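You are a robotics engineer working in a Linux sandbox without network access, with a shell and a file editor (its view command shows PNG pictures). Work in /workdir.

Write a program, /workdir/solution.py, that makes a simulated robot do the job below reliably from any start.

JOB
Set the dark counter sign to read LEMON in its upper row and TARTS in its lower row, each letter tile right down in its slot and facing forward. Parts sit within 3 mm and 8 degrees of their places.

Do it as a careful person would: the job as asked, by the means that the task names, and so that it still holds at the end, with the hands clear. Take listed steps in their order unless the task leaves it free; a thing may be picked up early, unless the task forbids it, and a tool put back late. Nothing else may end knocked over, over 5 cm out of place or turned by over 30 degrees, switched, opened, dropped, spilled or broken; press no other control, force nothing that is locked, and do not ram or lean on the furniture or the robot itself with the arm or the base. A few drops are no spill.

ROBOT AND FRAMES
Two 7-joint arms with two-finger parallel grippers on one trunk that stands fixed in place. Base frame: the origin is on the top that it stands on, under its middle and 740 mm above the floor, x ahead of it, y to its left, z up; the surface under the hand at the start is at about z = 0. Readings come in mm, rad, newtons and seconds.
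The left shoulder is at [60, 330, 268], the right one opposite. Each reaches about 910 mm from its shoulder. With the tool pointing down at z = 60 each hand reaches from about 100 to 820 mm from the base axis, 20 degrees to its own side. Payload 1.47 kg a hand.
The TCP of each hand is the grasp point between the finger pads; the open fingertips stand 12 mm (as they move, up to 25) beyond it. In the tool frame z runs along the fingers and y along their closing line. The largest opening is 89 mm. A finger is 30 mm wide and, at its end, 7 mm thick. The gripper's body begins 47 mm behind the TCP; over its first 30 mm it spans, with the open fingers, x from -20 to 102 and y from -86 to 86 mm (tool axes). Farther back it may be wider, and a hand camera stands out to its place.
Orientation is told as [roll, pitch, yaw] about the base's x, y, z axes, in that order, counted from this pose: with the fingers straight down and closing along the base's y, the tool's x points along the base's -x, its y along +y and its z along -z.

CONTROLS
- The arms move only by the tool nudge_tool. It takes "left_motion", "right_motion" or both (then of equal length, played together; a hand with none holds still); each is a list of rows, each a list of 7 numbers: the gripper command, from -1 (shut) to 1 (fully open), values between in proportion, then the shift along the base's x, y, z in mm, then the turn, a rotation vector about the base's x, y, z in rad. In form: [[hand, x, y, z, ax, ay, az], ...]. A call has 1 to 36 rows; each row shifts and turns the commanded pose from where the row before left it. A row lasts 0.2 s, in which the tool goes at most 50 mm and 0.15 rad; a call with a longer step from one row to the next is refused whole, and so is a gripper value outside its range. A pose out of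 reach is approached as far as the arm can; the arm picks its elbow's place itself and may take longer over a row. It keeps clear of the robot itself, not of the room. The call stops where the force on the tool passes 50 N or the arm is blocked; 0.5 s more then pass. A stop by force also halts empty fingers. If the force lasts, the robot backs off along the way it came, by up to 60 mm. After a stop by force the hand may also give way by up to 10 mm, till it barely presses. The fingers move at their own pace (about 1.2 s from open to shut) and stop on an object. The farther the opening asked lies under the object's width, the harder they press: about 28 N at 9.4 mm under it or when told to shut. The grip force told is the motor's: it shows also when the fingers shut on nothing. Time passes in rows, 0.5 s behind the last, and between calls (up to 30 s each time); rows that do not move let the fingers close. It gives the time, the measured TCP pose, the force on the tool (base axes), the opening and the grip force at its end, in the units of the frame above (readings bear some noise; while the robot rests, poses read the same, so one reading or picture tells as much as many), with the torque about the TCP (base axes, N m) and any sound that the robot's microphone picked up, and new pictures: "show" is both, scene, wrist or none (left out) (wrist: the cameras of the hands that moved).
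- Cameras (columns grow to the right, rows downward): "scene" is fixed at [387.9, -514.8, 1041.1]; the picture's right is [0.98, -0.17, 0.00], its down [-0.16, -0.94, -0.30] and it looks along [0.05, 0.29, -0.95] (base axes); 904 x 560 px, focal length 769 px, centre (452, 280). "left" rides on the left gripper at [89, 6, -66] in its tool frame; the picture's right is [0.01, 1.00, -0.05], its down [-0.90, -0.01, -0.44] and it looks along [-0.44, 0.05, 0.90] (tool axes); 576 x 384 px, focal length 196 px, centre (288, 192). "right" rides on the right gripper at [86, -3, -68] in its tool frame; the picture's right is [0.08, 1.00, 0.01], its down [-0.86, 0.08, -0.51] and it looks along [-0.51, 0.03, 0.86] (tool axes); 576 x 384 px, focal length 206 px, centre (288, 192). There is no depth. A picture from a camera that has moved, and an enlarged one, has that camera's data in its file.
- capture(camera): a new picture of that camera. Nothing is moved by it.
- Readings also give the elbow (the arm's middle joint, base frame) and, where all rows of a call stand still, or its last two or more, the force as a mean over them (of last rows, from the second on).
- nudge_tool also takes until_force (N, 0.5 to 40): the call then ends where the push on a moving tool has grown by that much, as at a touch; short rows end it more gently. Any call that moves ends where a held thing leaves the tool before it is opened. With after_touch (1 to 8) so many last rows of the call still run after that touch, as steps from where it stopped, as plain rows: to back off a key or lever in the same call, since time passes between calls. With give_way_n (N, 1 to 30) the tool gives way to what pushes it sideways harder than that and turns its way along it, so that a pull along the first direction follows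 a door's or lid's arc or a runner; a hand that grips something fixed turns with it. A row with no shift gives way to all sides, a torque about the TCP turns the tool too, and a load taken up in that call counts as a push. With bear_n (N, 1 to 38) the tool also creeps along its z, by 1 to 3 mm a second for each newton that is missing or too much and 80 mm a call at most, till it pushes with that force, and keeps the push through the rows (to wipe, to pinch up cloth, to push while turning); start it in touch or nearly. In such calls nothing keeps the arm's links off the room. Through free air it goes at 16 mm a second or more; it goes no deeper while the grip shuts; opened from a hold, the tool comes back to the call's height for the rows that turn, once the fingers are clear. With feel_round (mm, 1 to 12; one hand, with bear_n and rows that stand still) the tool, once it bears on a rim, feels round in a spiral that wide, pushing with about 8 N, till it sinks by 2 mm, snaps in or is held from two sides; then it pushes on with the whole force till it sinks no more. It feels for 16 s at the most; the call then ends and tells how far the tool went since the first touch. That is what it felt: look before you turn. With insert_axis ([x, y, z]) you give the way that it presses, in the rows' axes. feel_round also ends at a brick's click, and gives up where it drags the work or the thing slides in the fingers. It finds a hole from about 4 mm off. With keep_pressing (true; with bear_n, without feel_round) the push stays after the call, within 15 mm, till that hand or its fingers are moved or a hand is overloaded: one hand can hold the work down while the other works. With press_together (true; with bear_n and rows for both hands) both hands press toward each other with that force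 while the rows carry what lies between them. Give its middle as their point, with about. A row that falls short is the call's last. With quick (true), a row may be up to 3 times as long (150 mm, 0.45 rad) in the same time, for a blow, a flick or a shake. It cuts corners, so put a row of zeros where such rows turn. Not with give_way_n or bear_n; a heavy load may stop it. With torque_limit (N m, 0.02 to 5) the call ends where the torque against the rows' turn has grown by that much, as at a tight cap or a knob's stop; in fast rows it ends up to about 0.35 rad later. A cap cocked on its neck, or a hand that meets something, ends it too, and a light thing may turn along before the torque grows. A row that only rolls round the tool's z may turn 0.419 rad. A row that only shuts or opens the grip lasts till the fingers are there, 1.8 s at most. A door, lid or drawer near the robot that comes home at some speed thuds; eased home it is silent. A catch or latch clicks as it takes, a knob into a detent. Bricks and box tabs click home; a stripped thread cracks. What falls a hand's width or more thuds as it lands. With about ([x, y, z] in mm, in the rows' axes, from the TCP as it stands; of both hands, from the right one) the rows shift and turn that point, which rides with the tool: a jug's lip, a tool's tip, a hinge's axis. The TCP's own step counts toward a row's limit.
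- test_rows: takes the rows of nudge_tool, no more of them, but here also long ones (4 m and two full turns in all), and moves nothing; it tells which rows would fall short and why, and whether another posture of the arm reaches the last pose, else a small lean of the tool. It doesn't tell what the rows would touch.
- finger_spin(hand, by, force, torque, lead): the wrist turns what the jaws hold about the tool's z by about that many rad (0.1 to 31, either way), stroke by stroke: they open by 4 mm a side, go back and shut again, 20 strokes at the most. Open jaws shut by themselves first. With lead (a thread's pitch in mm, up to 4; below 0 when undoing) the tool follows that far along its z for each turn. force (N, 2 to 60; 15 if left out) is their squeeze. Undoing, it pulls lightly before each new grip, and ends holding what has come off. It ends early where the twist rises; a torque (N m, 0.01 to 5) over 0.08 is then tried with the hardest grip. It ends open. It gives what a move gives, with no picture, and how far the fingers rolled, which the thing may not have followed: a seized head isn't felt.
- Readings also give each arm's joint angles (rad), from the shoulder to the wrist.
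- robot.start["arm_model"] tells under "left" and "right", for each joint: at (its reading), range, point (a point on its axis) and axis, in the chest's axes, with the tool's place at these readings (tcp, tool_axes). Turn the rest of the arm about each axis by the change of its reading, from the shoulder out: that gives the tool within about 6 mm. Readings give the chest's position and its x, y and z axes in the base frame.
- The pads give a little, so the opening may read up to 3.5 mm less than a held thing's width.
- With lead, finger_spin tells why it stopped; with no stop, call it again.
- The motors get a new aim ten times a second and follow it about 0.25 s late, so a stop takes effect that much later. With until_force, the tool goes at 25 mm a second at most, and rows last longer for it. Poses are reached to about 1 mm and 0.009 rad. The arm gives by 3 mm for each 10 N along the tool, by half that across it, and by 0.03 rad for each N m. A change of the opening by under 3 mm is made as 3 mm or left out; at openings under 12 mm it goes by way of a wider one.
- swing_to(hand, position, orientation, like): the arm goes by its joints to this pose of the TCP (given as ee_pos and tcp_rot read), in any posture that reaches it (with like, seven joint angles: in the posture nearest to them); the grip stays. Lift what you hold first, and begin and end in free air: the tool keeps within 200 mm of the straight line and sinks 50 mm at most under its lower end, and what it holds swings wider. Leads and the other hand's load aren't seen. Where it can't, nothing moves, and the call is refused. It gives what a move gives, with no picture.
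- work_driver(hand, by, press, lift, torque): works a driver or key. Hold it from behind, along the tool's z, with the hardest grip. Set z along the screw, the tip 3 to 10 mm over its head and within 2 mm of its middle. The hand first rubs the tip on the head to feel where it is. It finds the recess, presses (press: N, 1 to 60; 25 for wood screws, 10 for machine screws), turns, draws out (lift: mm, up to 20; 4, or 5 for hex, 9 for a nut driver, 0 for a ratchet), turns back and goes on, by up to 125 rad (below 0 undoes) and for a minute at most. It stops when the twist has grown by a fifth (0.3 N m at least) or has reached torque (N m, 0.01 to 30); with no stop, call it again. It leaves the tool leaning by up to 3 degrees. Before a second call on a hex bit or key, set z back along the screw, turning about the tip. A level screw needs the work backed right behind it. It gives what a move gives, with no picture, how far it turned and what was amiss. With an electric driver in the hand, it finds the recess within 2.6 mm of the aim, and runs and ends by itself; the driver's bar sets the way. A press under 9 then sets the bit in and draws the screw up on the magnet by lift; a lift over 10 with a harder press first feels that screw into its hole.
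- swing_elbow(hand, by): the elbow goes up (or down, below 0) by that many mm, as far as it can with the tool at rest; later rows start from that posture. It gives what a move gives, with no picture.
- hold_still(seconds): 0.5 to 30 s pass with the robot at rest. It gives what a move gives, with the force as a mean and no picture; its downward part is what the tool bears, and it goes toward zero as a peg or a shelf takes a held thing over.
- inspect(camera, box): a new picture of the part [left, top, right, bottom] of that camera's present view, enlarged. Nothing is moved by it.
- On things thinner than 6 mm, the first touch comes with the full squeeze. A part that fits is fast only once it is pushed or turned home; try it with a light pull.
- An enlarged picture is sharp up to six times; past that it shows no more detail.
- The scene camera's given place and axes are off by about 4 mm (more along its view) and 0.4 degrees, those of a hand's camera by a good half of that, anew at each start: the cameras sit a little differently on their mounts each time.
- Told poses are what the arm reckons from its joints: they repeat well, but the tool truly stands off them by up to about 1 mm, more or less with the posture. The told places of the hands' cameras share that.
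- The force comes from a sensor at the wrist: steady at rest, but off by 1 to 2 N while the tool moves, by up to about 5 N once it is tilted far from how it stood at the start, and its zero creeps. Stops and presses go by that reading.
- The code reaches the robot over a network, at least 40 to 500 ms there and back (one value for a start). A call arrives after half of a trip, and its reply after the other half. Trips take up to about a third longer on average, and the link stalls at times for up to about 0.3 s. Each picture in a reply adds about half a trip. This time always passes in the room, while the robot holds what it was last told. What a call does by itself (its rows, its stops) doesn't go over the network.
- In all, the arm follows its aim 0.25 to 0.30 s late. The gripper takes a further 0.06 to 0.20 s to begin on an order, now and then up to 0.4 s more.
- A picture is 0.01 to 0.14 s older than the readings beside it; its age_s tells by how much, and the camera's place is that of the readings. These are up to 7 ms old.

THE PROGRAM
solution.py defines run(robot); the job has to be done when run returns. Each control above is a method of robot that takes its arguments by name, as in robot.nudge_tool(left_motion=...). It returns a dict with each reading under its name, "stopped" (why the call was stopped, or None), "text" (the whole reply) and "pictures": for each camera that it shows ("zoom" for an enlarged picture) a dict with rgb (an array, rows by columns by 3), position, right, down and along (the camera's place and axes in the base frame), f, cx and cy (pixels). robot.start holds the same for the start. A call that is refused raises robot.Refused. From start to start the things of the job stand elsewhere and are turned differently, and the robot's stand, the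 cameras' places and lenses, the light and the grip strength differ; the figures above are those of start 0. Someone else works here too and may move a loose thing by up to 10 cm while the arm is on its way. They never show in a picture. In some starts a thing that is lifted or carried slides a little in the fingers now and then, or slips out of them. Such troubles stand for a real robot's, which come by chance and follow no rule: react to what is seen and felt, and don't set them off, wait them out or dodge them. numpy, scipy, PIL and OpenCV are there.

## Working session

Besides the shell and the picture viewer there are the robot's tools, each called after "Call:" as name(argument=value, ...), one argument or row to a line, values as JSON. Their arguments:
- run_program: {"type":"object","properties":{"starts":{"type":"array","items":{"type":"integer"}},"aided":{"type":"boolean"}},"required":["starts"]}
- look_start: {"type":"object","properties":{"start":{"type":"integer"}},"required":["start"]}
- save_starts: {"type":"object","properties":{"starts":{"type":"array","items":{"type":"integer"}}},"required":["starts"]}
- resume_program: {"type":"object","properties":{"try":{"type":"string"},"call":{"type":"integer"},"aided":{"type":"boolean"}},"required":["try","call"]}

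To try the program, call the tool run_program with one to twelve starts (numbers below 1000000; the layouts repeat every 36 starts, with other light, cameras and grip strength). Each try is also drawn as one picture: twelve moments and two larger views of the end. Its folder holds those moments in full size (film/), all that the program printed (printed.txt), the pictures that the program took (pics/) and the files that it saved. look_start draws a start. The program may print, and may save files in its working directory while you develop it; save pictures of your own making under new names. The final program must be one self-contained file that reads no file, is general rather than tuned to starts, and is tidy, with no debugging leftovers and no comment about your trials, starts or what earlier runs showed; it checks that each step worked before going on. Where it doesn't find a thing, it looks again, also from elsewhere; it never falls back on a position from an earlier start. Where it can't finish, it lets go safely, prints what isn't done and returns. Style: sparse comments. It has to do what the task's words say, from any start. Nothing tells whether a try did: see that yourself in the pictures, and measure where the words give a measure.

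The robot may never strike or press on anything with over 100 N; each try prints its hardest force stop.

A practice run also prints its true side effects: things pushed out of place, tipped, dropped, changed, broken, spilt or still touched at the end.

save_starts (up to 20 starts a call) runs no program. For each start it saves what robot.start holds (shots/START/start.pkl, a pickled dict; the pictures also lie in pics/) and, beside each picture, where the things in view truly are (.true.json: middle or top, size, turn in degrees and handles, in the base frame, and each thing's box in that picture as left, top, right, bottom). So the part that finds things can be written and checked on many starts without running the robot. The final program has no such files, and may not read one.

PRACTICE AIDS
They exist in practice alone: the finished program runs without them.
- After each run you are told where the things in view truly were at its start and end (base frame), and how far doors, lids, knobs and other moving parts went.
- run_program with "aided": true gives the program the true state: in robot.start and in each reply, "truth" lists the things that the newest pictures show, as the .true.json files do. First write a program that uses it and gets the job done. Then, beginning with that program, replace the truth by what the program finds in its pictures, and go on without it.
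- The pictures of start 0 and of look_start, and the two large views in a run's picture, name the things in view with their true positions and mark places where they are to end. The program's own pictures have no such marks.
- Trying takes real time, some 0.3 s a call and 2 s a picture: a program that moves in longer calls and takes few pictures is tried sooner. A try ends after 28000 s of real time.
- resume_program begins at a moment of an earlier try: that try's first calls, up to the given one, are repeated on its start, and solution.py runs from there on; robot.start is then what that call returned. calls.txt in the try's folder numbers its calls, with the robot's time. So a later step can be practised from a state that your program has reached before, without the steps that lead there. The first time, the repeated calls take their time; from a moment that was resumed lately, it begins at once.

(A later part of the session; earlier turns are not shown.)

```bash
cd /workdir && cat src/f_rig.py
```

```text
# ---------------------------------------------------------------- moving the arms

TRAVEL_FLOOR, CEILING = 120.0, 850.0
SWING_LEAN = -0.8  # with the upper arm farther back, a swing may end in another posture
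JOINT_SWEEP = np.array([600.0, 650, 500, 550, 300, 280, 120])
NO_BALLS = np.zeros((0, 4))


def other(hand):
    return HANDS[1 - HANDS.index(hand)]


def joint_distance(a, b):
    return norm((a - b) * JOINT_SWEEP)


def joint_line(a, b):
    return np.linspace(a, b, 2 + int(joint_distance(a, b) / 18))


def along_path(path):
    return np.vstack([joint_line(a, b) for a, b in zip(path, path[1:])])


def ball_gaps(a, a_radii, b, b_radii):
    """Least gap between two batches of balls."""
    squares = np.sum(a * a, -1)[..., None] + np.sum(b * b, -1)[..., None, :] - 2 * a @ np.swapaxes(b, -1, -2)
    return (np.sqrt(np.maximum(squares, 0)) - a_radii[:, None] - b_radii).min((-1, -2))


class Rig:
    """The robot with its readings, its cameras and collision-free motion."""

    def __init__(self, robot, scene):
        self.robot, self.scene, self.now = robot, scene, robot.start
        self.random = np.random.default_rng(0)
        self.arms = {h: Arm(robot.start["arm_model"][h], robot.start["chest position"]) for h in HANDS}
        self.aim = {h: self.tool(h) for h in HANDS}
        self.grip = {h: FULL_OPEN for h in HANDS}
        self.held = dict.fromkeys(HANDS)  # tiles, posed in the tool's frame
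        self.cameras = {name: Camera(name, p, self.aim.get(name)) for name, p in robot.start["pictures"].items()}
        self.palm = {h: palm_balls(self.cameras[h].mount[:3, 3]) for h in HANDS}
        self.body = scene.body = trunk_solids() + self.arms["left"].base + self.arms["right"].base

    def joints(self, hand):
        return np.array(self.now[f"{hand}_joint angles"], float)

    def tool(self, hand):
        axes = Rotation.from_euler("xyz", self.now[f"{hand}_tcp_rot"]).as_matrix() @ TOOL_DOWN
        return frame(self.now[f"{hand}_ee_pos"], axes)

    def width(self, hand):
        return float(np.clip(self.now[f"{hand}_width"], 0, FULL_OPEN))

    def carried(self, hand):
        """The held tile as it hangs in the room."""
        return self.held[hand].placed(self.tool(hand) @ self.held[hand].pose)

    def rough_balls(self, hand, q=None):
        tile = self.held[hand]
        load = np.c_[apply(tile.pose, [0 * Z, -26 * Z]), (29, 16)] if tile else NO_BALLS
        on_tool = np.vstack([self.palm[hand], rough_finger_balls(self.width(hand)), load])
        return self.arms[hand].balls(self.joints(hand) if q is None else q, on_tool)

    def view(self, name, picture):
        solids, balls = self.body, []
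        for hand in HANDS:
            solids = solids + hand_solids(self.tool(hand), self.width(hand))
            solids += self.carried(hand).solids() if self.held[hand] else []
            centres, radii = self.arms[hand].balls(self.joints(hand), NO_BALLS if hand == name else self.palm[hand])
            balls.append(np.c_[centres[0], radii])
        return View(self.cameras[name], picture, solids, np.vstack(balls), self.scene)

    def photo(self, name):
        return self.view(name, self.robot.capture(camera=name)["pictures"][name])

    def close_up(self, hand, points):
        """An enlarged picture of the part of the hand camera's view that holds the points."""
        camera = self.cameras[hand]
        local = apply(inverse(self.tool(hand) @ camera.mount @ camera.correction()), points)
        pixels = np.clip(camera.centre + camera.f * local[:, :2] / np.maximum(local[:, 2:], 1), 0, camera.size)
        half = camera.size / 2 * np.clip(np.max((np.ptp(pixels, axis=0) + 4) / camera.size), 1 / 6, 1)
        middle = np.clip((pixels.min(0) + pixels.max(0)) / 2, half, camera.size - half)
        part = [int(round(v)) for v in (*(middle - half), *(middle + half))]
        return self.view(hand, self.robot.inspect(camera=hand, box=part)["pictures"]["zoom"])

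    def _robot_room(self, hand, centres, radii, margin):
        """Room left to the wall, the trunk, both arms' bases and the arm's own upper links."""
        link = np.r_[LINK_BALLS[:, 0], np.full(len(radii) - len(LINK_BALLS), 7)]
        wall = self.scene.counter.from_wall(centres) - radii - np.where(link <= 2, 8, 22)
        moving, outer, inner = link >= 3, link >= 5, link <= 2
        body = distance_to(self.body, centres[:, moving]) - radii[moving]
        shoulder = norm(centres[:, moving] - self.arms[other(hand)].shoulder) - 60 - radii[moving]
        own = ball_gaps(centres[:, outer], radii[outer], centres[:, inner], radii[inner])
        hand_balls, forearm = link == 7, (link == 3) | (link == 4)
        folded = ball_gaps(centres[:, hand_balls], radii[hand_balls], centres[:, forearm], radii[forearm])
        return np.minimum(wall[:, 2:].min(1), np.min([body.min(1), shoulder.min(1), own, folded], 0) - margin)

    def travel_room(self, hand, q):
        """Room to spare, in mm, for passing through these postures above all the low things."""
        centres, radii = self.rough_balls(hand, q)
        floor = np.minimum(centres[..., 2] - TRAVEL_FLOOR, CEILING - centres[..., 2]) - radii
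        things = distance_to(self.scene.tall_solids(), centres[:, 8:]) - radii[8:] - 18
        lean = 200 * (np.atleast_2d(q)[:, 1] - SWING_LEAN)
        room = np.min([floor.min(1), things.min(1), lean, self._robot_room(hand, centres, radii, 16)], 0)
        return np.minimum(room, self.scene.counter.inset(centres[:, -1]) - 60) if self.held[hand] else room

    def work_room(self, hand, q, solids):
        """Room to spare for the links and the palm during slow work near the things."""
        centres, radii = self.arms[hand].balls(q, self.palm[hand])
        gaps = np.minimum(distance_to(solids, centres[:, 8:]), centres[:, 8:, 2] - self.scene.level) - radii[8:]
        return np.minimum(gaps.min(1) - 5, self._robot_room(hand, centres, radii, 6))

    def arm_gap(self, hand, q, other_q=None):
        return ball_gaps(*self.rough_balls(hand, q), *self.rough_balls(other(hand), other_q)) - 35

    def plan_path(self, hand, goal, room):
        start = self.joints(hand)
        ends = np.array([start, goal])
        lacks = np.minimum(room(ends), 0) - 2

        def free(a, b):
            q = joint_line(a, b)
            eased = np.min([lack * ramp(joint_distance(q, end), 200, 60) for end, lack in zip(ends, lacks)], 0)
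            return np.all(room(q) >= eased)

        if free(start, goal):
            return [start, goal]
        arm = self.arms[hand]
        trees = [[[start]], [[goal]]]
        for attempt in range(700):
            grown = attempt % 2
            if attempt < 6:
                raised = shifted(arm.pose(ends[grown]), Z * 60 * (1 + attempt // 2))
                wish = arm.follow(raised, ends[grown])[0][0]
            else:
                spread = min(0.25 + attempt / 200, 1.2)
                wish = start + self.random.random(7) * (goal - start) + self.random.normal(0, spread, 7)
            wish = np.clip(wish, arm.limits[:, 0] + 0.1, arm.limits[:, 1] - 0.1)
            branch = min(trees[grown], key=lambda b: joint_distance(b[-1], wish))
            node = branch[-1] + (wish - branch[-1]) * min(1, 350 / max(joint_distance(branch[-1], wish), 1))
            if not free(branch[-1], node):
                continue
            trees[grown].append(branch + [node])
            for facing in sorted(trees[1 - grown], key=lambda b: joint_distance(b[-1], node))[:2]:
                if free(node, facing[-1]):
                    path = trees[grown][-1] + facing[::-1]
                    return self._shortened(path[::-1] if grown else path, free)
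        return None

    @staticmethod
    def _shortened(path, free):
        short, at = [path[0]], 0
        while at < len(path) - 1:
            at = next(k for k in range(len(path) - 1, at, -1) if k == at + 1 or free(path[at], path[k]))
            short.append(path[at])
        return short

    def _swing(self, hand, a, b):
        """Goes from a to b by the joints, in parts that stay near the straight line."""
        arm = self.arms[hand]
        track = arm.pose(np.linspace(a, b, 9))[:, :3, 3]
        if norm(track - np.linspace(track[0], track[-1], 9)).max() > 130 or track[:, 2].min() < track[[0, -1], 2].min() - 25:
            self._swing(hand, a, (a + b) / 2)
            self._swing(hand, (a + b) / 2, b)
            return
        T = arm.pose(b)
        angles = Rotation.from_matrix(T[:3, :3] @ TOOL_DOWN).as_euler("xyz")
        try:
            self.now = self.robot.swing_to(hand=hand, position=T[:3, 3].tolist(), orientation=angles.tolist(),
                                           like=b.tolist())
        except self.robot.Refused as refusal:
            raise Trouble(f"a swing was refused: {refusal}") from None
        self.aim[hand] = self.tool(hand) if self.now["stopped"] else T
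        if self.now["stopped"]:
            raise Surprise(f"a swing ended early: {self.now['stopped']}")
        if norm(self.rough_balls(hand)[0] - self.rough_balls(hand, b)[0]).max() > 60:
            raise Trouble("the arm took another posture")

    def _run_path(self, hand, path):
        for a, b in zip(path, path[1:]):
            if joint_distance(a, b) > 3:
                self._swing(hand, a, b)

    def go(self, hand, goal, then=(), alone=False):
        """Travels to a posture; the other arm first makes way for that and for the postures to follow."""
        then = np.vstack([goal, *then])
        idle = other(hand)
        path = self.plan_path(hand, goal, lambda q: self.travel_room(hand, q))
        if path is None:
            raise Trouble("no free way for the arm")
        if self.arm_gap(hand, np.vstack([along_path(path)[1:], then])).min() < 0:
            if alone:
                raise Trouble("the other arm is too near")
            if not self.make_way(idle, np.vstack([along_path(path)[1::2], then])):
                if self.arm_gap(hand, then).min() < 0 and not self.make_way(idle, then):
                    raise Trouble("the other arm cannot make way")
                path = self._path_past_arm(hand, goal)
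                if path is None:
                    raise Trouble("no free way past the other arm")
        self._run_path(hand, path)

    def _path_past_arm(self, hand, goal):
        return self.plan_path(hand, goal, lambda q: np.minimum(self.travel_room(hand, q), self.arm_gap(hand, q)))

    def make_way(self, hand, needed):
        """Parks this arm clear of the other arm's needed postures."""
        arm, now = self.arms[hand], self.joints(hand)
        shapes = ((-0.45, 2.1), (-0.1, 1.75), (-0.75, 2.15), (-0.2, 1.2))
        rests = np.array([(heading, pitch, 0, elbow, 0, np.pi - pitch - elbow, 0)
                          for heading in np.arange(-2.8, 2.81, 0.2) for pitch, elbow in shapes])
        rests[:, 6] = np.clip(now[6], -2.5, 2.5)
        rests = rests[self.travel_room(hand, rests) > 0]
        centres, radii = self.rough_balls(other(hand), needed)
        gaps = np.array([ball_gaps(*self.rough_balls(hand, q), centres, radii).min() for q in rests])
        outward = arm.pose(rests)[:, 1, 3] * np.sign(arm.shoulder[1])
        cost = 0.3 * joint_distance(rests, now) - 2 * np.minimum(gaps, 200) - 0.5 * outward
        for k in [k for k in np.argsort(cost) if gaps[k] > 35][:4]:
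            path = self._path_past_arm(hand, rests[k])
            if path is not None:
                self._run_path(hand, path)
                return True
        return False

    def rows(self, hand, poses, step):
        rows, at = [], self.aim[hand]
        for T in poses:
            shift, spin = T[:3, 3] - at[:3, 3], turn_of(T[:3, :3] @ at[:3, :3].T)
            count = 1 + int(max(norm(shift) / step, norm(spin) / min(0.12, step / 60)))
            rows += [[float(v) for v in (2 * self.grip[hand] / FULL_OPEN - 1, *shift / count, *spin / count)]] * count
            at = T
        return rows

    def line(self, hand, *poses, step=16.0, **options):
        """Moves straight through the poses; gives the reason if it was stopped."""
        rows = self.rows(hand, poses, step)
        for first in range(0, len(rows), 36):
            self.now = self.robot.nudge_tool(**{f"{hand}_motion": rows[first:first + 36]}, **options)
            if self.now["stopped"]:
                self.aim[hand] = self.tool(hand)
                return self.now["stopped"]
        self.aim[hand] = poses[-1]
        if norm(self.tool(hand)[:3, 3] - poses[-1][:3, 3]) > 6:
            self.aim[hand] = self.tool(hand)
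            return "the arm fell short"
        return None

    def move(self, hand, *poses, **options):
        if stopped := self.line(hand, *poses, **options):
            raise Surprise(f"a move ended early: {stopped}")

    def creep(self, hand, *poses):
        self.move(hand, *poses, step=5.0, until_force=7.0)

    def set_grip(self, hand, width):
        self.grip[hand] = float(np.clip(width, 0, FULL_OPEN))
        self.line(hand, self.aim[hand])

    def travel_cost(self, hand, q):
        travel = np.abs(q - self.joints(hand))
        upright = np.abs(q[:, 1]) < 0.07
        return travel.max(1) + 0.3 * travel.sum(1) + 3.0 * (self.arm_gap(hand, q) < 0) + 2.0 * upright

    def stations(self, hand, tools):
        """Free postures for the tool poses: (pose index, joints, cost of getting there)."""
        index, q = self.arms[hand].postures(tools, (0.0, self.random.uniform(-0.7, 0.7)))
        if len(q):
            free = (self.travel_room(hand, q) > 3) & (self.arms[hand].slack(q) > 0.12)
            index, q = index[free], q[free]
        if not len(q):
            return index, q, np.zeros(0)
        return index, q, self.travel_cost(hand, q)

    def tools_at(self, hand, eyes, lean):
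        """Tool poses that put the camera at the eyes, pointing down within lean and turned at random."""
        count = len(eyes)
        tilt = np.c_[self.random.uniform(-lean, lean, (count, 2)), np.zeros(count)]
        axes = turn(tilt) @ turn(np.outer(self.random.uniform(-np.pi, np.pi, count), Z)) @ TOOL_DOWN
        return frame(eyes - axes @ self.cameras[hand].mount[:3, 3], axes)

    def in_sight(self, hand, tools, points):
        """For each tool pose and point, whether it is in the picture and not behind the fingers."""
        camera = self.cameras[hand]
        local = apply(inverse(tools @ camera.mount), points)
        pixels = camera.f * local[..., :2] / np.maximum(local[..., 2:], 1)
        fingers = hand_solids(frame(), self.width(hand))
        return (np.all(np.abs(pixels) < camera.size / 2 - 8, -1)
                & ~hidden(camera.mount[:3, 3], apply(inverse(tools), points), fingers, 5))

    def seek_view(self, hands, eyes, points, gain):
        """Takes a camera to an eye with a high gain(eyes, which points they see); gives that hand and that gain."""
        scene = self.scene
        eyes = eyes[(scene.counter.from_wall(eyes) > 50) & (distance_to(self.body + scene.tall_solids(), eyes) > 70)]
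        shoulders = [box(frame(arm.shoulder), (-65, -65, -60), (65, 65, 55), 65) for arm in self.arms.values()]
        clear = ~hidden(eyes[:, None], points, self.body + shoulders + scene.solids())
        promise = gain(eyes, clear)
        for attempt in range(4):
            options = []
            for hand in hands:
                chance = promise ** (4 - attempt) * ramp(norm(eyes - self.arms[hand].shoulder), 900, 700)
                if chance.sum() > 0:
                    pick = self.random.choice(len(eyes), 600, p=chance / chance.sum())
                    tools = self.tools_at(hand, eyes[pick], 0.35 + 0.15 * attempt)
                    gains = gain(eyes[pick], clear[pick] & self.in_sight(hand, tools, points))
                    top = np.argsort(-gains)[:250]
                    index, q, cost = self.stations(hand, tools[top])
                    options += [(g / (1 + 0.1 * c), g, hand, p) for g, c, p in zip(gains[top][index], cost, q) if g > 0]
            for _, gained, hand, q in sorted(options, key=lambda o: -o[0])[:2]:
                try:
                    self.go(hand, q)
                    return hand, gained
                except Trouble as trouble:
                    print(f"Trying another viewpoint: {trouble}")
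        return None, 0.0

    def eyes_over(self, points, spread, low, high, count=1200):
        eyes = points[self.random.integers(len(points), size=count)] + self.random.uniform(-spread, spread, (count, 3))
        return np.c_[eyes[:, :2], self.random.uniform(low, high, count)]

    def trace(self, hand, q, tools):
        """Joints (n, steps, 7) of straight moves through the tool poses (n, steps), and whether they can be made."""
        arm, passed, possible = self.arms[hand], [], True
        for k in range(tools.shape[1]):
            before, (q, reached) = q, arm.follow(tools[:, k], q, rounds=12)
            possible = possible & reached & (arm.slack(q) > 0.05) & (np.abs(q - before).max(-1) < 0.6)
            passed.append(q)
        return np.stack(passed, 1), possible

    def rise(self, hand, height):
        """Brings all of the hand above the height: straight up if the arm can, else by a swing."""
        centres, radii = self.rough_balls(hand)
        lack = height - np.min(centres[0, len(LINK_BALLS):, 2] - radii[len(LINK_BALLS):])
        if lack <= 0:
            return
        tools = shifted(self.aim[hand], np.outer(np.linspace(0, lack, 6), Z))
        q, possible = self.trace(hand, self.joints(hand), tools[None])
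        room = self.travel_room(hand, q[0])
        if possible[0] and room.min() > min(room[0], 0) - 5 and not self.line(hand, tools[-1], step=30):
            return
        eyes = self.eyes_over(tools[:, :3, 3], 250, height + 130, height + 160, 200)
        _, q, cost = self.stations(hand, self.tools_at(hand, eyes, 0.2))
        if len(q):
            self.go(hand, q[cost.argmin()])
```

```bash
cd /workdir && cat src/g_scene.py
```

```text
# ---------------------------------------------------------------- finding the things

CELL = 4.0
TALL = 205.0


def evidence(views, points, solids=()):
    """Shares of the materials on the sight lines through the points; one good sight of the counter counts fully."""
    total = sum(sample(v.materials, v.project(points)) * v.worth(points, solids)[:, None] for v in views)
    seen = total[:, SEEN] + 0.003
    return np.c_[ramp(total[:, COUNTER] / np.minimum(seen, 1.5), 0.1, 0.6), total[:, PALE:SEEN] / seen[:, None]]


def best_views(views, points, solids, count):
    worth = [v.worth(points, solids).mean() for v in views]
    return [views[k] for k in np.argsort(worth)[::-1][:count] if worth[k] > 0.1 * max(worth)]


def skin(centre, half, spacing):
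    """Points spread over a box's faces, and the area (along the normal) that each stands for."""
    counts = np.maximum(np.rint(2 * half / spacing), 1)
    points, areas = [], []
    for k in range(3):
        part = grid(*[(-1, 1) if i == k else (2 * np.arange(n) + 1) / n - 1 for i, n in enumerate(counts)])
        points.append(centre + part * half)
        areas.append(np.tile(np.eye(3)[k] * 4 * half.prod() / half[k] / len(part), (len(part), 1)))
    return np.vstack(points), np.vstack(areas)


class Silhouettes:
    """Rates poses of a tile near a point by how they cover what is pale there and is not yet explained."""
    PARTS = (skin(np.zeros(3), TILE_HALF, 7.0), skin((TANG_HALF[2] - TILE_FOOT) * Z, TANG_HALF, 7.0))
    OFFSETS = np.linspace(-66, 66, 67)

    def __init__(self, views, point, scene):
        self.point, self.scene, self.patches = point, scene, []
        for view in views:
            sight = frame(view.eye, Rotation.align_vectors([point - view.eye], [Z])[0].as_matrix())
            reach = norm(point - view.eye)
            gains = scene.tile_gains(view, apply(sight, grid(self.OFFSETS, self.OFFSETS, [reach])[:, [1, 0, 2]]))
            self.patches.append((sight, reach, gains.reshape(2, len(self.OFFSETS), -1)))

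    def rate(self, poses):
        gained, covered = 0, 0
        for sight, reach, gains in self.patches:
            local = inverse(sight) @ poses
            for (points, areas), gain in zip(self.PARTS, gains):
                spots = apply(local, points * self.scene.scale)
                pixels = (reach * spots[..., :2] / spots[..., 2:] - self.OFFSETS[0]) / np.diff(self.OFFSETS)[0]
                shown = np.abs(local[:, 2, :3] @ areas.T)
                said = sample(gain, pixels)
                gained, covered = gained + np.sum(shown * said, 1), covered + np.sum(shown * (0.2 + 0.8 * (said != 0)), 1)
        return gained, gained / covered

    def climb(self, poses, free, random):
        for size in np.geomspace(1, 0.08, 8):
            best = poses[np.argsort(-self.rate(poses)[0])[:10]]
            steps = random.normal(size=(12, len(best), 6)) * free * size * (5, 5, 5, 0.3, 0.3, 0.3)
            turns = turn(steps[..., 3:].reshape(-1, 3)).reshape(12, -1, 3, 3)
            poses = np.vstack([best, *frame(best[:, :3, 3] + steps[..., :3], turns @ best[:, :3, :3])])
        gained, share = self.rate(poses)
        return gained.max(), share[gained.argmax()], poses[gained.argmax()]

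    def guesses(self, random):
        """The best pose for each way of resting, and the best pose of any kind: (gain, share, pose), best first."""
        found = []
        yaws = turn(np.outer(np.linspace(0, 2 * np.pi, 240), Z))
        for axes, height in RESTS:
            places = self.point + random.normal(0, 6, (len(yaws), 3))
            places[:, 2] = self.scene.level + height * self.scene.scale
            found.append(self.climb(frame(places, yaws @ axes), np.array([1, 1, 0, 0, 0, 1]), random))
        if max(found, key=lambda f: f[0])[1] < 0.7:
            turns = Rotation.from_quat(random.normal(size=(900, 4))).as_matrix()
            gain, share, pose = self.climb(frame(self.point + random.normal(0, 4, (900, 3)), turns), 1, random)
            found.append((0.85 * gain, share, pose))
        return sorted(found, key=lambda f: -f[0])


class Scene:
    def __init__(self):
        self.level, self.scale, self.measured = -5.0, 0.97, False
        self.counter = self.sign = self.card = None
        self.blocks, self.tiles, self.clutter, self.views, self.body = [], [], [], [], []
        self.random = np.random.default_rng(0)

    def racks(self):
        return [rack for rack in (self.sign, *self.blocks) if rack]

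    def solids(self, *but):
        return [s for thing in (self.card, *self.racks(), *self.tiles) if thing and thing not in but
                for s in thing.solids()]

    def tall_solids(self):
        return (self.card.solids() if self.card else []) + self.clutter + self.counter.neighbours()

    def obstacles(self, *but):
        return self.solids(self.card, *but) + self.tall_solids()

    def bare(self, eye, points):
        """Whether nothing but the counter should be seen at these points of its plane."""
        if self.counter is None:
            return np.ones(len(points), bool)
        return (self.counter.inset(points) > 15) & ~hidden(eye, points, self.solids(), 8)

    def tile_in(self, seat):
        return next((tile for tile in self.tiles if tile.seat == seat), None)

    def refit(self, thing, views, unknowns, reaches):
        others = self.solids(thing)
        return tally(fit(lambda: [Outline(view, thing, others) for view in views], unknowns, reaches))

    def refit_rack(self, rack, view, reaches):
        """Fits a rack and the tiles in it to one picture; whether it still stands about where it stood."""
        tiles = [tile for tile in self.tiles if tile.seat and tile.seat.rack is rack]
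        others = {thing: self.solids(thing) for thing in (rack, *tiles)}
        before = rack.pose = shifted(rack.pose, (self.level - rack.pose[2, 3]) * Z)
        sliding = freedom(rack, (2, 2, 0.3, 0, 0, 0.02))

        def change(values):
            sliding.change(values)
            for tile in tiles:
                tile.reseat()

        change(0 * sliding.doubts)
        match, count = tally(fit(lambda: [Outline(view, thing, rest) for thing, rest in others.items()],
                                 [Unknown(sliding.doubts, change)], reaches))
        DEBUG.append(("rack", round(match, 2), count, (rack.pose - before)[:3, 3].round(1), round(57.3 * angle_between(rack.pose, before), 1)))
        found = match > 0.55 and count > 20
        if not found:
            rack.pose = before
            change(0 * sliding.doubts)
        return found

    def newcomers(self, view, point):
        """Area in square mm near the point where the counter was bare and now is not."""
        spots = grid(*[np.arange(-100, 101, CELL)] * 2, [0])
        around = norm(spots) < 100
        spots += (point[0], point[1], self.level)
        sight = sample(view.materials, view.project(spots))
        covered = around & (sight[:, SEEN] > 0.99) & (sight[:, PALE:SEEN].sum(1) > 0.7) & self.bare(view.eye, spots)
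        covered &= ~hidden(view.eye, spots, self.clutter + self.body, 15) & (evidence(self.views, spots)[:, COUNTER] > 0.9)
        return ndimage.binary_opening(covered.reshape(51, 51)).sum() * CELL ** 2

    def cells(self):
        """A grid over the counter, and where in it the counter was not seen."""
        xs, ys = (np.arange(low, high, CELL) for low, high in zip(self.counter.low, self.counter.high))
        cells = apply(self.counter.pose, grid(xs, ys, [self.level]))
        taken = evidence(self.views, cells + 10 * Z)[:, COUNTER] < 0.6
        return cells.reshape(len(xs), len(ys), 3), taken.reshape(len(xs), len(ys))

    def find_stands(self):
        """Finds the card, the sign and the blocks."""
        self.sign, self.card, self.blocks, self.tiles = None, None, [], []
        cells, taken = self.cells()
        near, layers = ndimage.binary_dilation(taken, iterations=6), {}

        def layer(height):
            if height not in layers:
                layers[height] = np.tile(np.float32([1, 0, 0, 0]), taken.shape + (1,))
                layers[height][near] = evidence(self.views, cells[near] + height * Z)
            return layers[height]

        def find(thing):
            vacant = (distance_to(self.solids() + self.body, cells + 0.5 * Z) > 0) & (self.counter.inset(cells) > 20)
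            spots = np.argwhere((ndimage.distance_transform_edt(taken & vacant) > 22 / CELL)[::2, ::2]) * 2
            yaws = turn(np.outer(np.radians(np.arange(0, 360, 4)), Z))
            scores = np.zeros((len(yaws), len(spots)))
            for probe in thing.probes():
                shifts = np.rint((yaws @ probe[:3])[:, :2] * thing.scale / CELL).astype(int)
                at = np.clip(spots + shifts[:, None], 0, np.array(taken.shape) - 1)
                said = layer(round(probe[2] * thing.scale)) @ probe[3:]
                scores += np.where(vacant, said, np.minimum(said, 0))[at[..., 0], at[..., 1]]
            if not scores.size or scores.max() < 0.85:
                return None
            yaw, spot = np.unravel_index(scores.argmax(), scores.shape)
            thing.score = scores.max()
            return self._settle(thing, frame(cells[tuple(spots[spot])], self.counter.pose[:3, :3] @ yaws[yaw]))

        self.card = find(Card())
        self.sign = find(Rack(self.scale, len(WORDS[0])))
        while len(self.blocks) < 4 and (block := find(Rack(self.scale, 4))):
            self.blocks.append(block)

    def views_of(self, thing):
        """The best wide pictures of each half of the thing."""
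        points = thing.edges[::3, :3]
        halves = (apply(thing.pose, points[side * points[:, 0] > 0]) for side in (-1, 1))
        return list(dict.fromkeys(v for half in halves for v in best_views(self.views, half, self.solids(thing), 4)))

    def _settle(self, thing, rough):
        thing.pose, results = rough, []
        views = self.views_of(thing)
        for thing.pose, thing.scale in thing.variants(rough):
            unknowns = [freedom(thing, SLIDING)]
            if isinstance(thing, Card) or not self.measured:
                unknowns.append(resizing([thing], 0.05))
            match, _ = self.refit(thing, views, unknowns, (14, 10, 7, 5, 3, 2))
            results.append((match, thing.pose, thing.scale))
        match, thing.pose, thing.scale = max(results, key=lambda r: r[0])
        thing.matches = [r[0] for r in results]
        return thing if match > 0.3 else None

    def tile_gains(self, view, points):
        """What the view says for a further tile's body, and for its tang, on the sight lines through the points."""
        beyond = view.eye + (points - view.eye) * (view.eye[2] - self.level) / np.maximum(view.eye[2] - points[:, 2:], 1)
        counter, pale, wood, dark, seen = sample(view.materials, view.project(points)).T
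        new = ~hidden(view.eye, beyond, self.solids(*self.racks()), 1.5) & (self.counter.inset(beyond) > 10)
        on_wood = hidden(view.eye, beyond, self.solids(self.card, *self.tiles), 1.5)
        body = (pale + 0.3 * (seen - counter - pale - wood - dark)) * new - counter - 0.8 * (wood + dark)
        tang = (wood + dark + 0.3 * pale) * new * ~on_wood - counter - 0.5 * pale
        return np.float32([body, tang]) * ~hidden(view.eye, points + 25 * unit(view.eye - points), self.solids())

    def find_tiles(self):
        self.tiles = []
        crest = self.scale * grid(np.linspace(-12, 12, 5), [0], (17, 20))
        for seat in (seat for rack in self.racks() for seat in rack.seats()):
            free, pale, wood, dark = evidence(self.views, apply(seat.pose, crest), self.solids(*self.tiles)).mean(0)
            if pale > 2 * (wood + dark) and free < 0.7:
                self.tiles.append(Tile(seat.pose, self.scale, seat))
        cells, taken = self.cells()
        near = ndimage.binary_dilation(taken, iterations=4) & (self.counter.inset(cells) > 15)
        points = cells[near][:, None] + np.arange(5, 115, 6)[:, None] * Z
        free, pale, wood, dark = evidence(self.views, points.reshape(-1, 3)).T
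        filled = np.zeros(taken.shape + points.shape[1:2], np.float32)
        filled[near] = ((1 - free) * ramp(pale - 2 * (wood + dark), 0.3, 0.6)).reshape(len(points), -1)
        filled[near] *= distance_to(self.solids() + self.body, points) > 5
        likely = filled[near] > 0.2
        worth = np.array([view.worth(points[likely], self.solids()) for view in self.views])
        gains = np.array([self.tile_gains(view, points[likely])[0] for view in self.views])
        likely[likely] = np.sum(worth * gains, 0) > 0.3 * worth.sum(0) + 0.02
        filled[near] *= likely
        for _ in range(25):
            bulk = ndimage.gaussian_filter(filled, (2, 2, 1.3), mode="constant")[near]
            if bulk.max() < 0.08:
                break
            point = points[np.unravel_index(bulk.argmax(), bulk.shape)]
            tile = self.tile_at(point)
            if tile:
                self.tiles.append(tile)
            filled[near] *= (norm(points - point) > 22) & (distance_to(tile.solids() if tile else [], points) > 6)

    def tile_at(self, point, close_ups=()):
        """The loose tile that the pictures show near the point, if any."""
        views = best_views(self.views, point[None] + 15 * Z, self.solids(), 6 - len(close_ups)) + list(close_ups)
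        if len(views) < 2:
            return None
        guesses = Silhouettes(views, point, self).guesses(self.random)
        rated = []
        for gain, share, pose in guesses:
            tile = Tile(pose, self.scale)
            if share > 0.3 and gain > max(0.6 * guesses[0][0], 220 * len(views)):
                match, _ = self.refit(tile, close_ups or views, [tile.freedom()], (4, 3, 2, 1.2))
                if match + share > 0.95 and distance_to(self.solids(), tile.bounds(-4)).min() > 0:
                    rated.append((match + 0.5 * gain / guesses[0][0] + 0.05 * tile.pose[2, 2], tile))
        DEBUG.append((point, [(round(g), round(s, 2)) for g, s, _ in guesses], np.round([r[0] for r in rated], 2)))
        return max(rated, key=lambda r: r[0])[1] if rated else None

    def find_clutter(self):
        """Whatever is large and unknown, or was not seen, counts as tall; a glass jar shows by its lid."""
        cells, known = self.cells()[0][::2, ::2], self.solids() + self.body
        points = cells + np.array([0.5, 50, 165])[:, None, None, None] * Z
        total = sum(sample(v.materials, v.project(points)) * v.worth(points, known)[..., None] for v in self.views)
        seen, apart = total[..., SEEN], distance_to(known, points[0])
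        taken = total[..., COUNTER] < np.minimum(0.5 * seen, 1)
        lid = total[2, ..., WOOD] + total[2, ..., DARK] > 0.6 * seen[2] + 0.002
        lid &= ndimage.binary_dilation(taken[1] & (apart > 10), iterations=4)
        strange = np.where(seen[0] > 0.005, taken[0], apart > 70)
        strange = (strange | lid) & (self.counter.inset(cells) > 25) & (apart > 10)
        depth = 2 * CELL * ndimage.distance_transform_edt(strange)
        self.clutter = []
        while depth.max() > 26:
            radius, middle = max(depth.max(), 45) + 20, cells[np.unravel_index(depth.argmax(), depth.shape)]
            self.clutter.append(box(frame(middle), (-radius, -radius, 0), (radius, radius, TALL), radius))
            depth[norm(cells - middle) + depth < radius + 10] = 0


DEBUG = []
```

```bash
cd /workdir && cat src/h_look.py src/i_plan.py
```

```text
# ---------------------------------------------------------------- looking

NARROW = 23.5
SIGHT_WAYS = unit(np.array([(0, 0, 1), (0.7, 0, 1), (-0.7, 0, 1), (0, 0.7, 1), (0, -0.7, 1.0)]))


class Scout:
    """Moves the hands' cameras about and keeps the scene up to date."""

    def __init__(self, rig, scene):
        self.rig, self.scene, self.known, self.alarms = rig, scene, [], []
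        self.room_views = [rig.view(name, picture) for name, picture in rig.robot.start["pictures"].items()]
        scene.counter = Counter(self.room_views)

    def learn_room(self, views):
        self.room_views += views
        for camera in self.rig.cameras.values():
            camera.learn_grey(self.room_views, self.scene.counter)
        self.scene.counter = Counter(self.room_views)

    def forget(self):
        """Lifts both hands above anything that may stand on the counter, and takes all of it as unknown."""
        scene = self.scene
        for hand in HANDS:
            self.rig.rise(hand, TALL + 24)
        scene.tiles, scene.blocks, scene.sign, scene.card = [], [], None, None
        scene.clutter = [box(frame(), (-2000, -2000, -500), (2000, 2000, TALL))]

    def look_round(self):
        """Turns each hand on the spot, to be sure of the wall before the arms travel."""
        rig, views = self.rig, []
        self.forget()
        for hand in HANDS:
            try:
                rig.set_grip(hand, NARROW)
                way = -np.copysign(1.45, rig.joints(hand)[6])
                for _ in range(2):
                    rig.go(hand, rig.joints(hand) + way * np.eye(7)[6], alone=True)
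                    views.append(rig.photo(hand))
            except Trouble as trouble:
                print(f"The {hand} hand cannot look round: {trouble}")
        self.learn_room(views)

    def sweep(self, views, thorough):
        """Adds wide pictures until each spot within reach was seen from several sides."""
        rig, scene = self.rig, self.scene
        circle = turn(np.outer(np.arange(14) * np.pi / 7, Z)) @ (95, 0, 20)
        spots = np.vstack([grid(np.arange(-300, 1000, 45), np.arange(-1100, 1100, 45), [20]), circle,
                           *(circle + arm.shoulder * (1, 1, 0) for arm in rig.arms.values())])
        spots = spots[(scene.counter.inset(spots) > 40) & (norm(spots) < 900) & (distance_to(rig.body, spots) > 15)]

        def quality(eyes, seen):
            rays = eyes[:, None] - spots
            return ramp(unit(rays) @ SIGHT_WAYS.T, 0.75, 0.95) * (seen * np.minimum(1, 450 / norm(rays)) ** 2)[..., None]

        def gain(eyes, seen):
            return np.mean(np.exp(-have.sum(1)) - np.exp(-np.maximum(have, quality(eyes, seen)).sum(2)), 1)

        for _ in range(22):
            have = quality(np.array([v.eye for v in views]), np.array([v.worth(spots) > 0 for v in views])).max(0)
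            hand, gained = rig.seek_view(HANDS, rig.eyes_over(spots, 60, 320, 400, 500), spots, gain)
            if hand is None:
                break
            views.append(rig.photo(hand))
            if gained < (0.005 if thorough else 0.015):
                break
        return views

    def survey(self, thorough):
        """Maps the counter afresh; tiles that have not moved keep their letters."""
        rig, scene = self.rig, self.scene
        self.known = scene.tiles or self.known
        self.forget()
        if scene.measured:
            scene.views = self.sweep([rig.photo(hand) for hand in HANDS], thorough)
        else:
            scene.views = self.sweep([v for v in self.room_views if v.camera.name in HANDS], thorough)
            self.learn_room([v for v in scene.views if v not in self.room_views])
        scene.find_stands()
        if scene.sign and not scene.measured:
            self.calibrate()
            scene.find_stands()
        if scene.sign is None:
            raise Surprise("the sign is not to be seen")
        scene.find_tiles()
        scene.find_clutter()
        for k, tile in enumerate(scene.tiles):
            for old in self.known:
                if old.same_place(tile.pose) and bool(old.seat) == bool(tile.seat):
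                    scene.tiles[k], old.seat, old.looks = old, tile.seat, 0
                    if old.seat:
                        old.reseat()

    def view_sign(self, hands, way):
        """A close-up of the sign from about that direction, or None."""
        rig, sign = self.rig, self.scene.sign
        points = sign.bounds(1)[1::2]

        def gain(eyes, seen):
            rays = eyes - sign.pose[:3, 3]
            return np.exp(5 * (unit(rays) @ unit(way) - 1)) * np.minimum(1, 380 / norm(rays)) * seen.mean(1) ** 3

        hand, _ = rig.seek_view(hands, rig.eyes_over(points, 300, 300, 400), points, gain)
        return rig.close_up(hand, sign.bounds(15)) if hand else None

    def calibrate(self):
        """Measures the hand cameras' mounts, the counter's height and the set's size on the sign and the fingers."""
        rig, scene, sign = self.rig, self.scene, self.scene.sign
        views, fingers = [], []
        for hand, first in zip(HANDS, (0.5, -0.5)):
            for heading, width in zip(first + np.array([0, 2.1, 4.2]), (80, 50, NARROW)):
                views.append(self.view_sign([hand], np.array([np.cos(heading), np.sin(heading), 1.9])))
                rig.set_grip(hand, width)
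                tips = apply(rig.tool(hand), grid((-5, 25), (-width / 2 - 22, width / 2 + 22), (-15, 30)))
                fingers.append(Fingers(rig.close_up(hand, tips), rig.width(hand)))
        views = [view for view in views if view]
        for pair in fingers[2::3]:
            pair.align_camera()
        unknowns = [freedom(sign, (10, 10, 5, 0, 0, 0.2)), resizing([sign], 0.04),
                    *(mounting(rig.cameras[hand]) for hand in HANDS), *map(wobble, views)]

        def finger_outlines():
            return [Outline(pair.view, pair, behind_robot=False) for pair in fingers]

        fit(finger_outlines, unknowns, (2, 1.5, 1))
        outlines = fit(lambda: [Outline(v, sign, scene.solids(sign)) for v in views] + finger_outlines(), unknowns,
                       (6, 5, 4, 3, 2, 1.2, 0.8, 0.8))
        matches = [o.match() for o in outlines if o.thing is sign]
        print("calibrated", np.round([o.match() for o in outlines], 2), sign.pose[:3, 3].round(1), round(sign.scale * 242, 1))
        if len(matches) < 3 or np.percentile(matches, 25) < 0.6:
            for hand in HANDS:
                rig.cameras[hand].error = np.zeros(6)
            self.room_views = [v for v in self.room_views if v.camera.name not in HANDS] + list(map(rig.photo, HANDS))
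            raise Surprise("the pictures of the sign do not agree")
        scene.level, scene.scale, scene.measured = sign.pose[2, 3], sign.scale, True

    def legibility(self, faces, eyes, seen):
        """For each eye and face (tile, side), how well it could be read; seen holds the faces' corners."""
        rays = eyes[:, None] - np.array([tile.pose[:3, 3] for tile, _ in faces])
        slant = np.sum(unit(rays) * [side * tile.pose[:3, 1] for tile, side in faces], -1)
        whole = seen.reshape(len(eyes), len(faces), -1).all(2)
        return ramp(slant, 0.17, 0.45) * ramp(norm(rays), 650, 400) * ramp(unit(rays)[..., 2], 0.3, 0.55) * whole

    def read_tiles(self, enough, among=None):
        """Reads faces until enough() holds or no unread face can be seen."""
        rig, scene = self.rig, self.scene
        for _ in range(25):
            faces = [(tile, side) for tile in scene.tiles if not tile.letter and tile.looks < 5 and tile in (among or [tile])
                     for side in ((-1,) if tile.back_known else (-1, 1)) if side * tile.pose[2, 1] > -0.5]
            if enough() or not faces:
                return
            points = np.vstack([tile.face(side, (-11, 11), (-15, 15), 1.0) for tile, side in faces])
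            hand, _ = rig.seek_view(HANDS, rig.eyes_over(points, 260, 230, 380), points,
                                    lambda eyes, seen: np.sum(self.legibility(faces, eyes, seen) ** 2, 1))
            if hand is None:
                return
            eye = (rig.tool(hand) @ rig.cameras[hand].mount)[:3, 3]
            seen = rig.in_sight(hand, rig.tool(hand), points) & ~hidden(eye, points, rig.body + scene.solids())
            legible = self.legibility(faces, eye[None], seen)[0]
            for (tile, side), worth in zip(faces, legible):
                if worth > 0.6 * legible.max():
                    self.read_tile(tile, rig.close_up(hand, tile.bounds(14)))

    def read_tile(self, tile, view):
        scene = self.scene
        tile.looks += 1
        tile.views = tile.views[-2:] + [view]
        match, count = self.fit_tile(tile, tile.views)
        if match < (0.55 if tile.seat else 0.8) and count > 25:
            scene.tiles.remove(tile)
            rival = scene.tile_at(tile.pose[:3, 3], tile.views)
            better = self.fit_tile(rival, tile.views)[0] if rival else 0
            print("rival", tile.pose[:3, 3].round(), round(match, 2), round(better, 2), count)
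            if better > match + 0.05:
                tile.pose, tile.seat, tile.back_known, match = rival.pose, None, False, better
            if match > 0.45 or len(tile.views) < 2:
                scene.tiles.append(tile)
        side = int(np.sign((view.eye - tile.pose[:3, 3]) @ tile.pose[:3, 1]))
        if match > 0.5 and view.shows(tile.face(side, (-10, 0, 10), (-13, 0, 13), 1.0), scene.solids(tile)).all():
            letter = read_face(view, tile, side)
            if letter is not None:
                tile.pose = tile.pose @ FLIP if (side > 0) == bool(letter) else tile.pose
                tile.letter, tile.back_known = letter or None, True
        if tile.seat:
            tile.reseat()

    def fit_tile(self, tile, close_ups):
        """Fits the tile to its pictures; gives the tally for the last close-up."""
        others = self.scene.solids(tile)
        if tile.seat:
            views, unknowns = close_ups[-1:], [freedom(tile, (1, 1, 0.5, 0.01, 0.01, 0.02))]
        else:
            views = best_views(self.scene.views, tile.bounds(0), others, 3) + close_ups
            unknowns = [tile.freedom(), *map(wobble, close_ups)]
        outlines = fit(lambda: [Outline(view, tile, others) for view in views], unknowns, (4, 3, 2, 1.2, 0.8))
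        return tally([o for o in outlines if o.view is close_ups[-1]])

    def glance(self, hand, tile):
        """A picture of the tile's surroundings, which must hold nothing new."""
        middle = tile.pose[:3, 3]
        view = self.rig.close_up(hand, middle + grid((-80, 80), (-80, 80), (-middle[2], 0)))
        area = self.scene.newcomers(view, middle)
        if area:
            print("newcomer", area)
        if area > 250 and not any(norm(middle - place) < 20 for place in self.alarms):
            self.alarms.append(middle)
            raise Surprise("something new stands in the way")
        return view

    def confirm(self, tile, view):
        """Refines the tile's pose from a near picture, which must show it in its place."""
        scene, reaches = self.scene, (5, 3, 2, 1.2, 0.8)
        if tile.seat:
            self.confirm_rack(tile.seat.rack, view)
            unknown, reaches = freedom(tile, (0.4, 0.4, 1, 0.01, 0.01, 0.02)), reaches[2:]
        else:
            unknown = tile.freedom() if tile.lies_level() else freedom(tile, (1, 1, 1, 0.03, 0.03, 0.03))
        before = tile.pose
        match, count = scene.refit(tile, [view], [unknown], reaches)
        DEBUG.append(("tile", round(match, 2), count, (tile.pose - before)[:3, 3].round(1), round(57.3 * angle_between(tile.pose, before), 1)))
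        found = match > 0.55 and count > 10 and norm((tile.pose - before)[:3, 3]) < (2.5 if tile.seat else 8)
        if not found:
            tile.pose, tile.letter, tile.back_known, tile.views = before, None, False, []
            raise Surprise("a tile is not seen where it should be")
        if tile.seat:
            tile.reseat()

    def confirm_rack(self, rack, view):
        if not self.scene.refit_rack(rack, view, (5, 3, 2, 1.2, 0.8)):
            raise Surprise("a stand is not seen where it was")

    def see_grip(self, hand, view):
        """Measures how the held tile sits between the fingers; whether the picture shows it clearly."""
        rig, tool, results = self.rig, view.tool, []
        tile = rig.carried(hand)
        expected, axes = tile.pose, tool[:3, :3]
        fingers = hand_solids(tool, tile.span(axes[:, 1]))

        def outlines():
            return [Outline(view, tile, fingers, behind_robot=False)]

        for x, z, pitch in sorted(grid((-8, 0, 8), (-5, 0, 5, 10, 15), (-0.5, -0.25, 0, 0.25, 0.5)),
                                  key=lambda slide: norm(slide * (1, 0.6, 25))):
            tile.pose = tool @ frame((x, 0, z + 15), turn(pitch * Y)) @ frame(-15 * Z) @ inverse(tool) @ expected
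            match, count = tally(fit(outlines, [freedom(tile, (2, 0.3, 2, 0.01, 0.06, 0.01), axes)], (5, 3, 2, 1.2, 0.6)))
            results.append((match * (count > 12), tile.pose))
            if results[-1][0] > 0.85:
                break
        match, pose = max(results, key=lambda r: r[0])
        DEBUG.append(("grip", round(match, 2), len(results), ((pose - expected)[:3, 3] @ axes).round(1), (57.3 * turn_of(pose[:3, :3] @ expected[:3, :3].T) @ axes).round(1)))
        if match > 0.65:
            rig.held[hand].pose = inverse(tool) @ pose
        return match > 0.65


# ---------------------------------------------------------------- choosing grasps

PLAY = 10.0  # how much wider than the tile the fingers open
LIFT = 18.0  # takes the tang out of its slot

# The tool's pose in the tile's frame, and the tile's width between the fingers.
Grasp = namedtuple("Grasp", "pose span")
# The tool's way from a grasp up to free air: the shifts at its bends, and the joints along it.
Lane = namedtuple("Lane", "bends joints cost")
# Where a tile is to go; seat is None on the open counter.
Goal = namedtuple("Goal", "pose seat cost")
Move = namedtuple("Move", "hand grasp lane goal cost")


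def grasp_families(scale):
    """For each way of setting the fingers on a tile: (span, tool poses from shallow to deep, their costs)."""
    half, pad, families = TILE_HALF * scale, grid(np.arange(-14, 15, 2), [0], -np.arange(1, 36, 2)), []
    places = grid((0, 9), np.arange(-14, 2.1, 1.0))
    for axis, sign, tilt in itertools.product((Y, X), (1, -1), np.radians(np.arange(-165, 181, 15))):
        span, along = 2 * half @ axis, turn(tilt * axis) @ -Z
        tips = frame(places[:, :1] * Z + places[:, 1:] * along, np.c_[np.cross(sign * axis, along), sign * axis, along])
        covered = 4.0 * np.all(np.abs(apply(tips, pad)) < half, -1).sum(1)
        costs = 1.5 * ramp(covered, 650, 50) + ramp(covered, 130, 50) + 0.3 * abs(tilt) + 0.3 * axis[0]
        firm = covered > 50
        families.append((span, shifted(tips, -tip_reach(span) * along)[firm], (costs + 0.01 * norm(places))[firm]))
    return families


def along_bends(bends, step):
    ends = np.vstack([0 * Z, bends])
    return np.vstack([np.linspace(a, b, 2 + int(norm(b - a) / step))[1:] for a, b in zip(ends, ends[1:])])


class Planner:
    def __init__(self, rig, scene):
        self.rig, self.scene = rig, scene

    def finger_room(self, tools, widths, solids):
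        """Least gap between the fingers, at these openings, and the solids or the counter."""
        balls = np.vstack([finger_balls(width) for width in widths])
        centres = apply(tools, balls[:, :3])
        return (np.minimum(distance_to(solids, centres), centres[..., 2] - self.scene.level) - balls[:, 3]).min(-1)

    def around(self, tile, pose):
        return [s for s in self.scene.obstacles(tile) + self.rig.body if distance_to([s], pose[:3, 3] + 50 * Z) < 149]

    def hand_costs(self, tools, span, solids, margin=1.6):
        """What speaks against the hand standing at each of these poses; infinite where it cannot."""
        lean = np.arccos(np.clip(-tools[0, 2, 2], -1, 1))
        if lean > 1.35:
            return np.full(len(tools), np.inf)
        room = self.finger_room(tools, (span, span + PLAY), solids)
        return np.where(room > margin, lean ** 2 + 0.4 * ramp(room, 4, margin), np.inf)

    def ways_out(self, tile, pose, grasp):
        """Bends of the ways up from a grasp on which neither the fingers nor the tile meet anything."""
        work, there, solids = pose @ grasp.pose, tile.placed(pose), self.around(tile, pose)
        load = apply(pose, tile.edges[:, :3] * tile.scale)
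        allowed = np.minimum(distance_to(solids, load), 2) - 0.1
        lowest = min(load[:, 2].min(), apply(work, self.rig.palm["left"][:, :3])[:, 2].min() - 25)
        back = -work[:3, 2]
        away = unit((work[:3, 3] - min((s[0][:3, 3] for s in self.rig.body), key=lambda p: norm(p - work[:3, 3]))) * (1, 1, 0))
        ways = [(LIFT, Z), (LIFT, back), (60, back), (LIFT, unit(Z + 0.5 * away)), (60, unit(Z + away))]
        ways += [(1.0, back)] * bool(pose[2, 2] < 0.99)
        for extra, (lift, way) in itertools.product((0, 70), ways):
            height = max(TRAVEL_FLOOR + 18 + extra - lowest, lift + 20)
            bends = np.array([lift * Z, lift * Z + way * (height - lift) / max(way[2], 0.5)])
            shifts = along_bends(bends, 6)
            if (np.all(distance_to(solids, load + shifts[:, None]) > allowed)
                    and self.finger_room(shifted(work, shifts), [grasp.span], solids).min() > 1
                    and self.finger_room(shifted(work, shifts), [grasp.span + PLAY], solids + there.solids()).min() > 1):
                yield bends

    def lane(self, hand, tile, pose, grasp):
        """The best way for this arm to come to the grasp of a tile at that pose, or None."""
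        rig, arm, work = self.rig, self.rig.arms[hand], pose @ grasp.pose
        solids, best = self.scene.obstacles(tile), None
        postures = arm.postures(work, (0, -0.35, 0.35, -0.8, 0.8))[1]
        if len(postures):
            postures = postures[rig.work_room(hand, postures, solids) > 0]
        for rank, bends in enumerate(self.ways_out(tile, pose, grasp) if len(postures) else ()):
            tools = shifted(work, np.vstack([0 * Z, along_bends(bends, 20)]))
            q, possible = rig.trace(hand, postures, np.broadcast_to(tools, (len(postures), *tools.shape)))
            room = rig.work_room(hand, q.reshape(-1, 7), solids).reshape(q.shape[:2]).min(1)
            top = rig.travel_room(hand, q[:, -1])
            costs = (0.05 * rank + 0.6 * ramp(room, 12, 0) + 1.5 * ramp(top, 0, -10) + ramp(arm.slack(q).min(1), 0.25, 0.05)
                     + ramp(np.abs(np.diff(q, axis=1)).max((1, 2)), 0.15, 0.5) + 0.08 * rig.travel_cost(hand, q[:, -1]))
            costs[~possible | (room < 0) | (top < -10)] = np.inf
            k = costs.argmin()
            if costs[k] < (best.cost if best else np.inf):
                best = Lane(bends, q[k], costs[k])
                if top[k] > 0:
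                    break
        return best

    def transfer(self, tile, goals):
        """The best single move of the tile to one of the goals, or None; grasps that failed on it count less."""
        solids, options = self.around(tile, tile.pose), []
        families = [(span, poses, costs + self.hand_costs(tile.pose @ poses, span, solids))
                    for span, poses, costs in grasp_families(tile.scale)]
        families = [(span, poses[keep], costs[keep]) for span, poses, costs in families if (keep := costs < np.inf).any()]
        for goal in goals:
            solids = self.around(tile, goal.pose)
            for span, poses, costs in families:
                costs = costs + self.hand_costs(goal.pose @ poses, span, solids)
                options.append((goal.cost + costs.min(), Grasp(poses[costs.argmin()], span), goal))
        best, picks = Move(None, None, None, None, np.inf), {}
        for (cost, grasp, goal), hand in itertools.product(sorted(options, key=lambda o: o[0]), HANDS):
            cost += sum(0.2 + 0.6 * (angle_between(grasp.pose, tried.pose) < 0.4) for by, tried in tile.tries if by == hand)
            key = hand, grasp.pose.tobytes()
            if cost + 0.8 < best.cost:
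                pick = picks[key] = picks[key] if key in picks else self.lane(hand, tile, tile.pose, grasp)
                place = pick and cost + pick.cost + 0.4 < best.cost and self.lane(hand, tile, goal.pose, grasp)
                if place and cost + pick.cost + place.cost < best.cost:
                    best = Move(hand, grasp, pick, goal, cost + pick.cost + place.cost)
        return best if best.hand else None

    def delivery(self, hand, goals):
        """The best (goal, lane) for the tile in this hand, or None."""
        tile = self.rig.held[hand]
        grasp, best, least = Grasp(inverse(tile.pose), tile.span(Y)), None, np.inf
        costs = [goal.cost + self.hand_costs((goal.pose @ grasp.pose)[None], grasp.span, self.around(tile, goal.pose), 1)[0]
                 for goal in goals]
        for k in np.argsort(costs):
            lane = costs[k] + 0.4 < least and self.lane(hand, tile, goals[k].pose, grasp)
            if lane and costs[k] + lane.cost < least:
                best, least = (goals[k], lane), costs[k] + lane.cost
        return best

    def resting_places(self, tile, rests):
        """Goals on open parts of the counter that both arms reach well."""
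        scene, shoulders = self.scene, np.array([arm.shoulder * (1, 1, 0) for arm in self.rig.arms.values()])
        spots = grid(np.arange(-200, 700, 25), np.arange(-600, 601, 25), [scene.level])
        low = distance_to(scene.obstacles(tile), spots + 10 * Z)
        tall = np.minimum(distance_to(scene.tall_solids() + self.rig.body, spots + 95 * Z), scene.counter.inset(spots))
        spans = norm(spots[:, None] - shoulders)
        costs = (1.5 * ramp(low, 120, 50) + 1.5 * ramp(tall, 150, 70) + 3 * ramp(spans.max(1), 520, 750)
                 + ramp(spans.min(1), 320, 200) + 0.1 * self.rig.random.random(len(spots)))
        costs[(low < 50) | (tall < 70)] = np.inf
        goals = []
        while len(goals) < 32 * len(rests) and costs.min() < np.inf:
            spot = spots[costs.argmin()]
            goals += [Goal(frame(spot + height * tile.scale * Z, turn(yaw * Z) @ axes), None, costs.min())
                      for yaw in np.arange(8) * np.pi / 4 for axes, height in rests]
            costs[norm(spots - spot) < 110] = np.inf
        return goals
```

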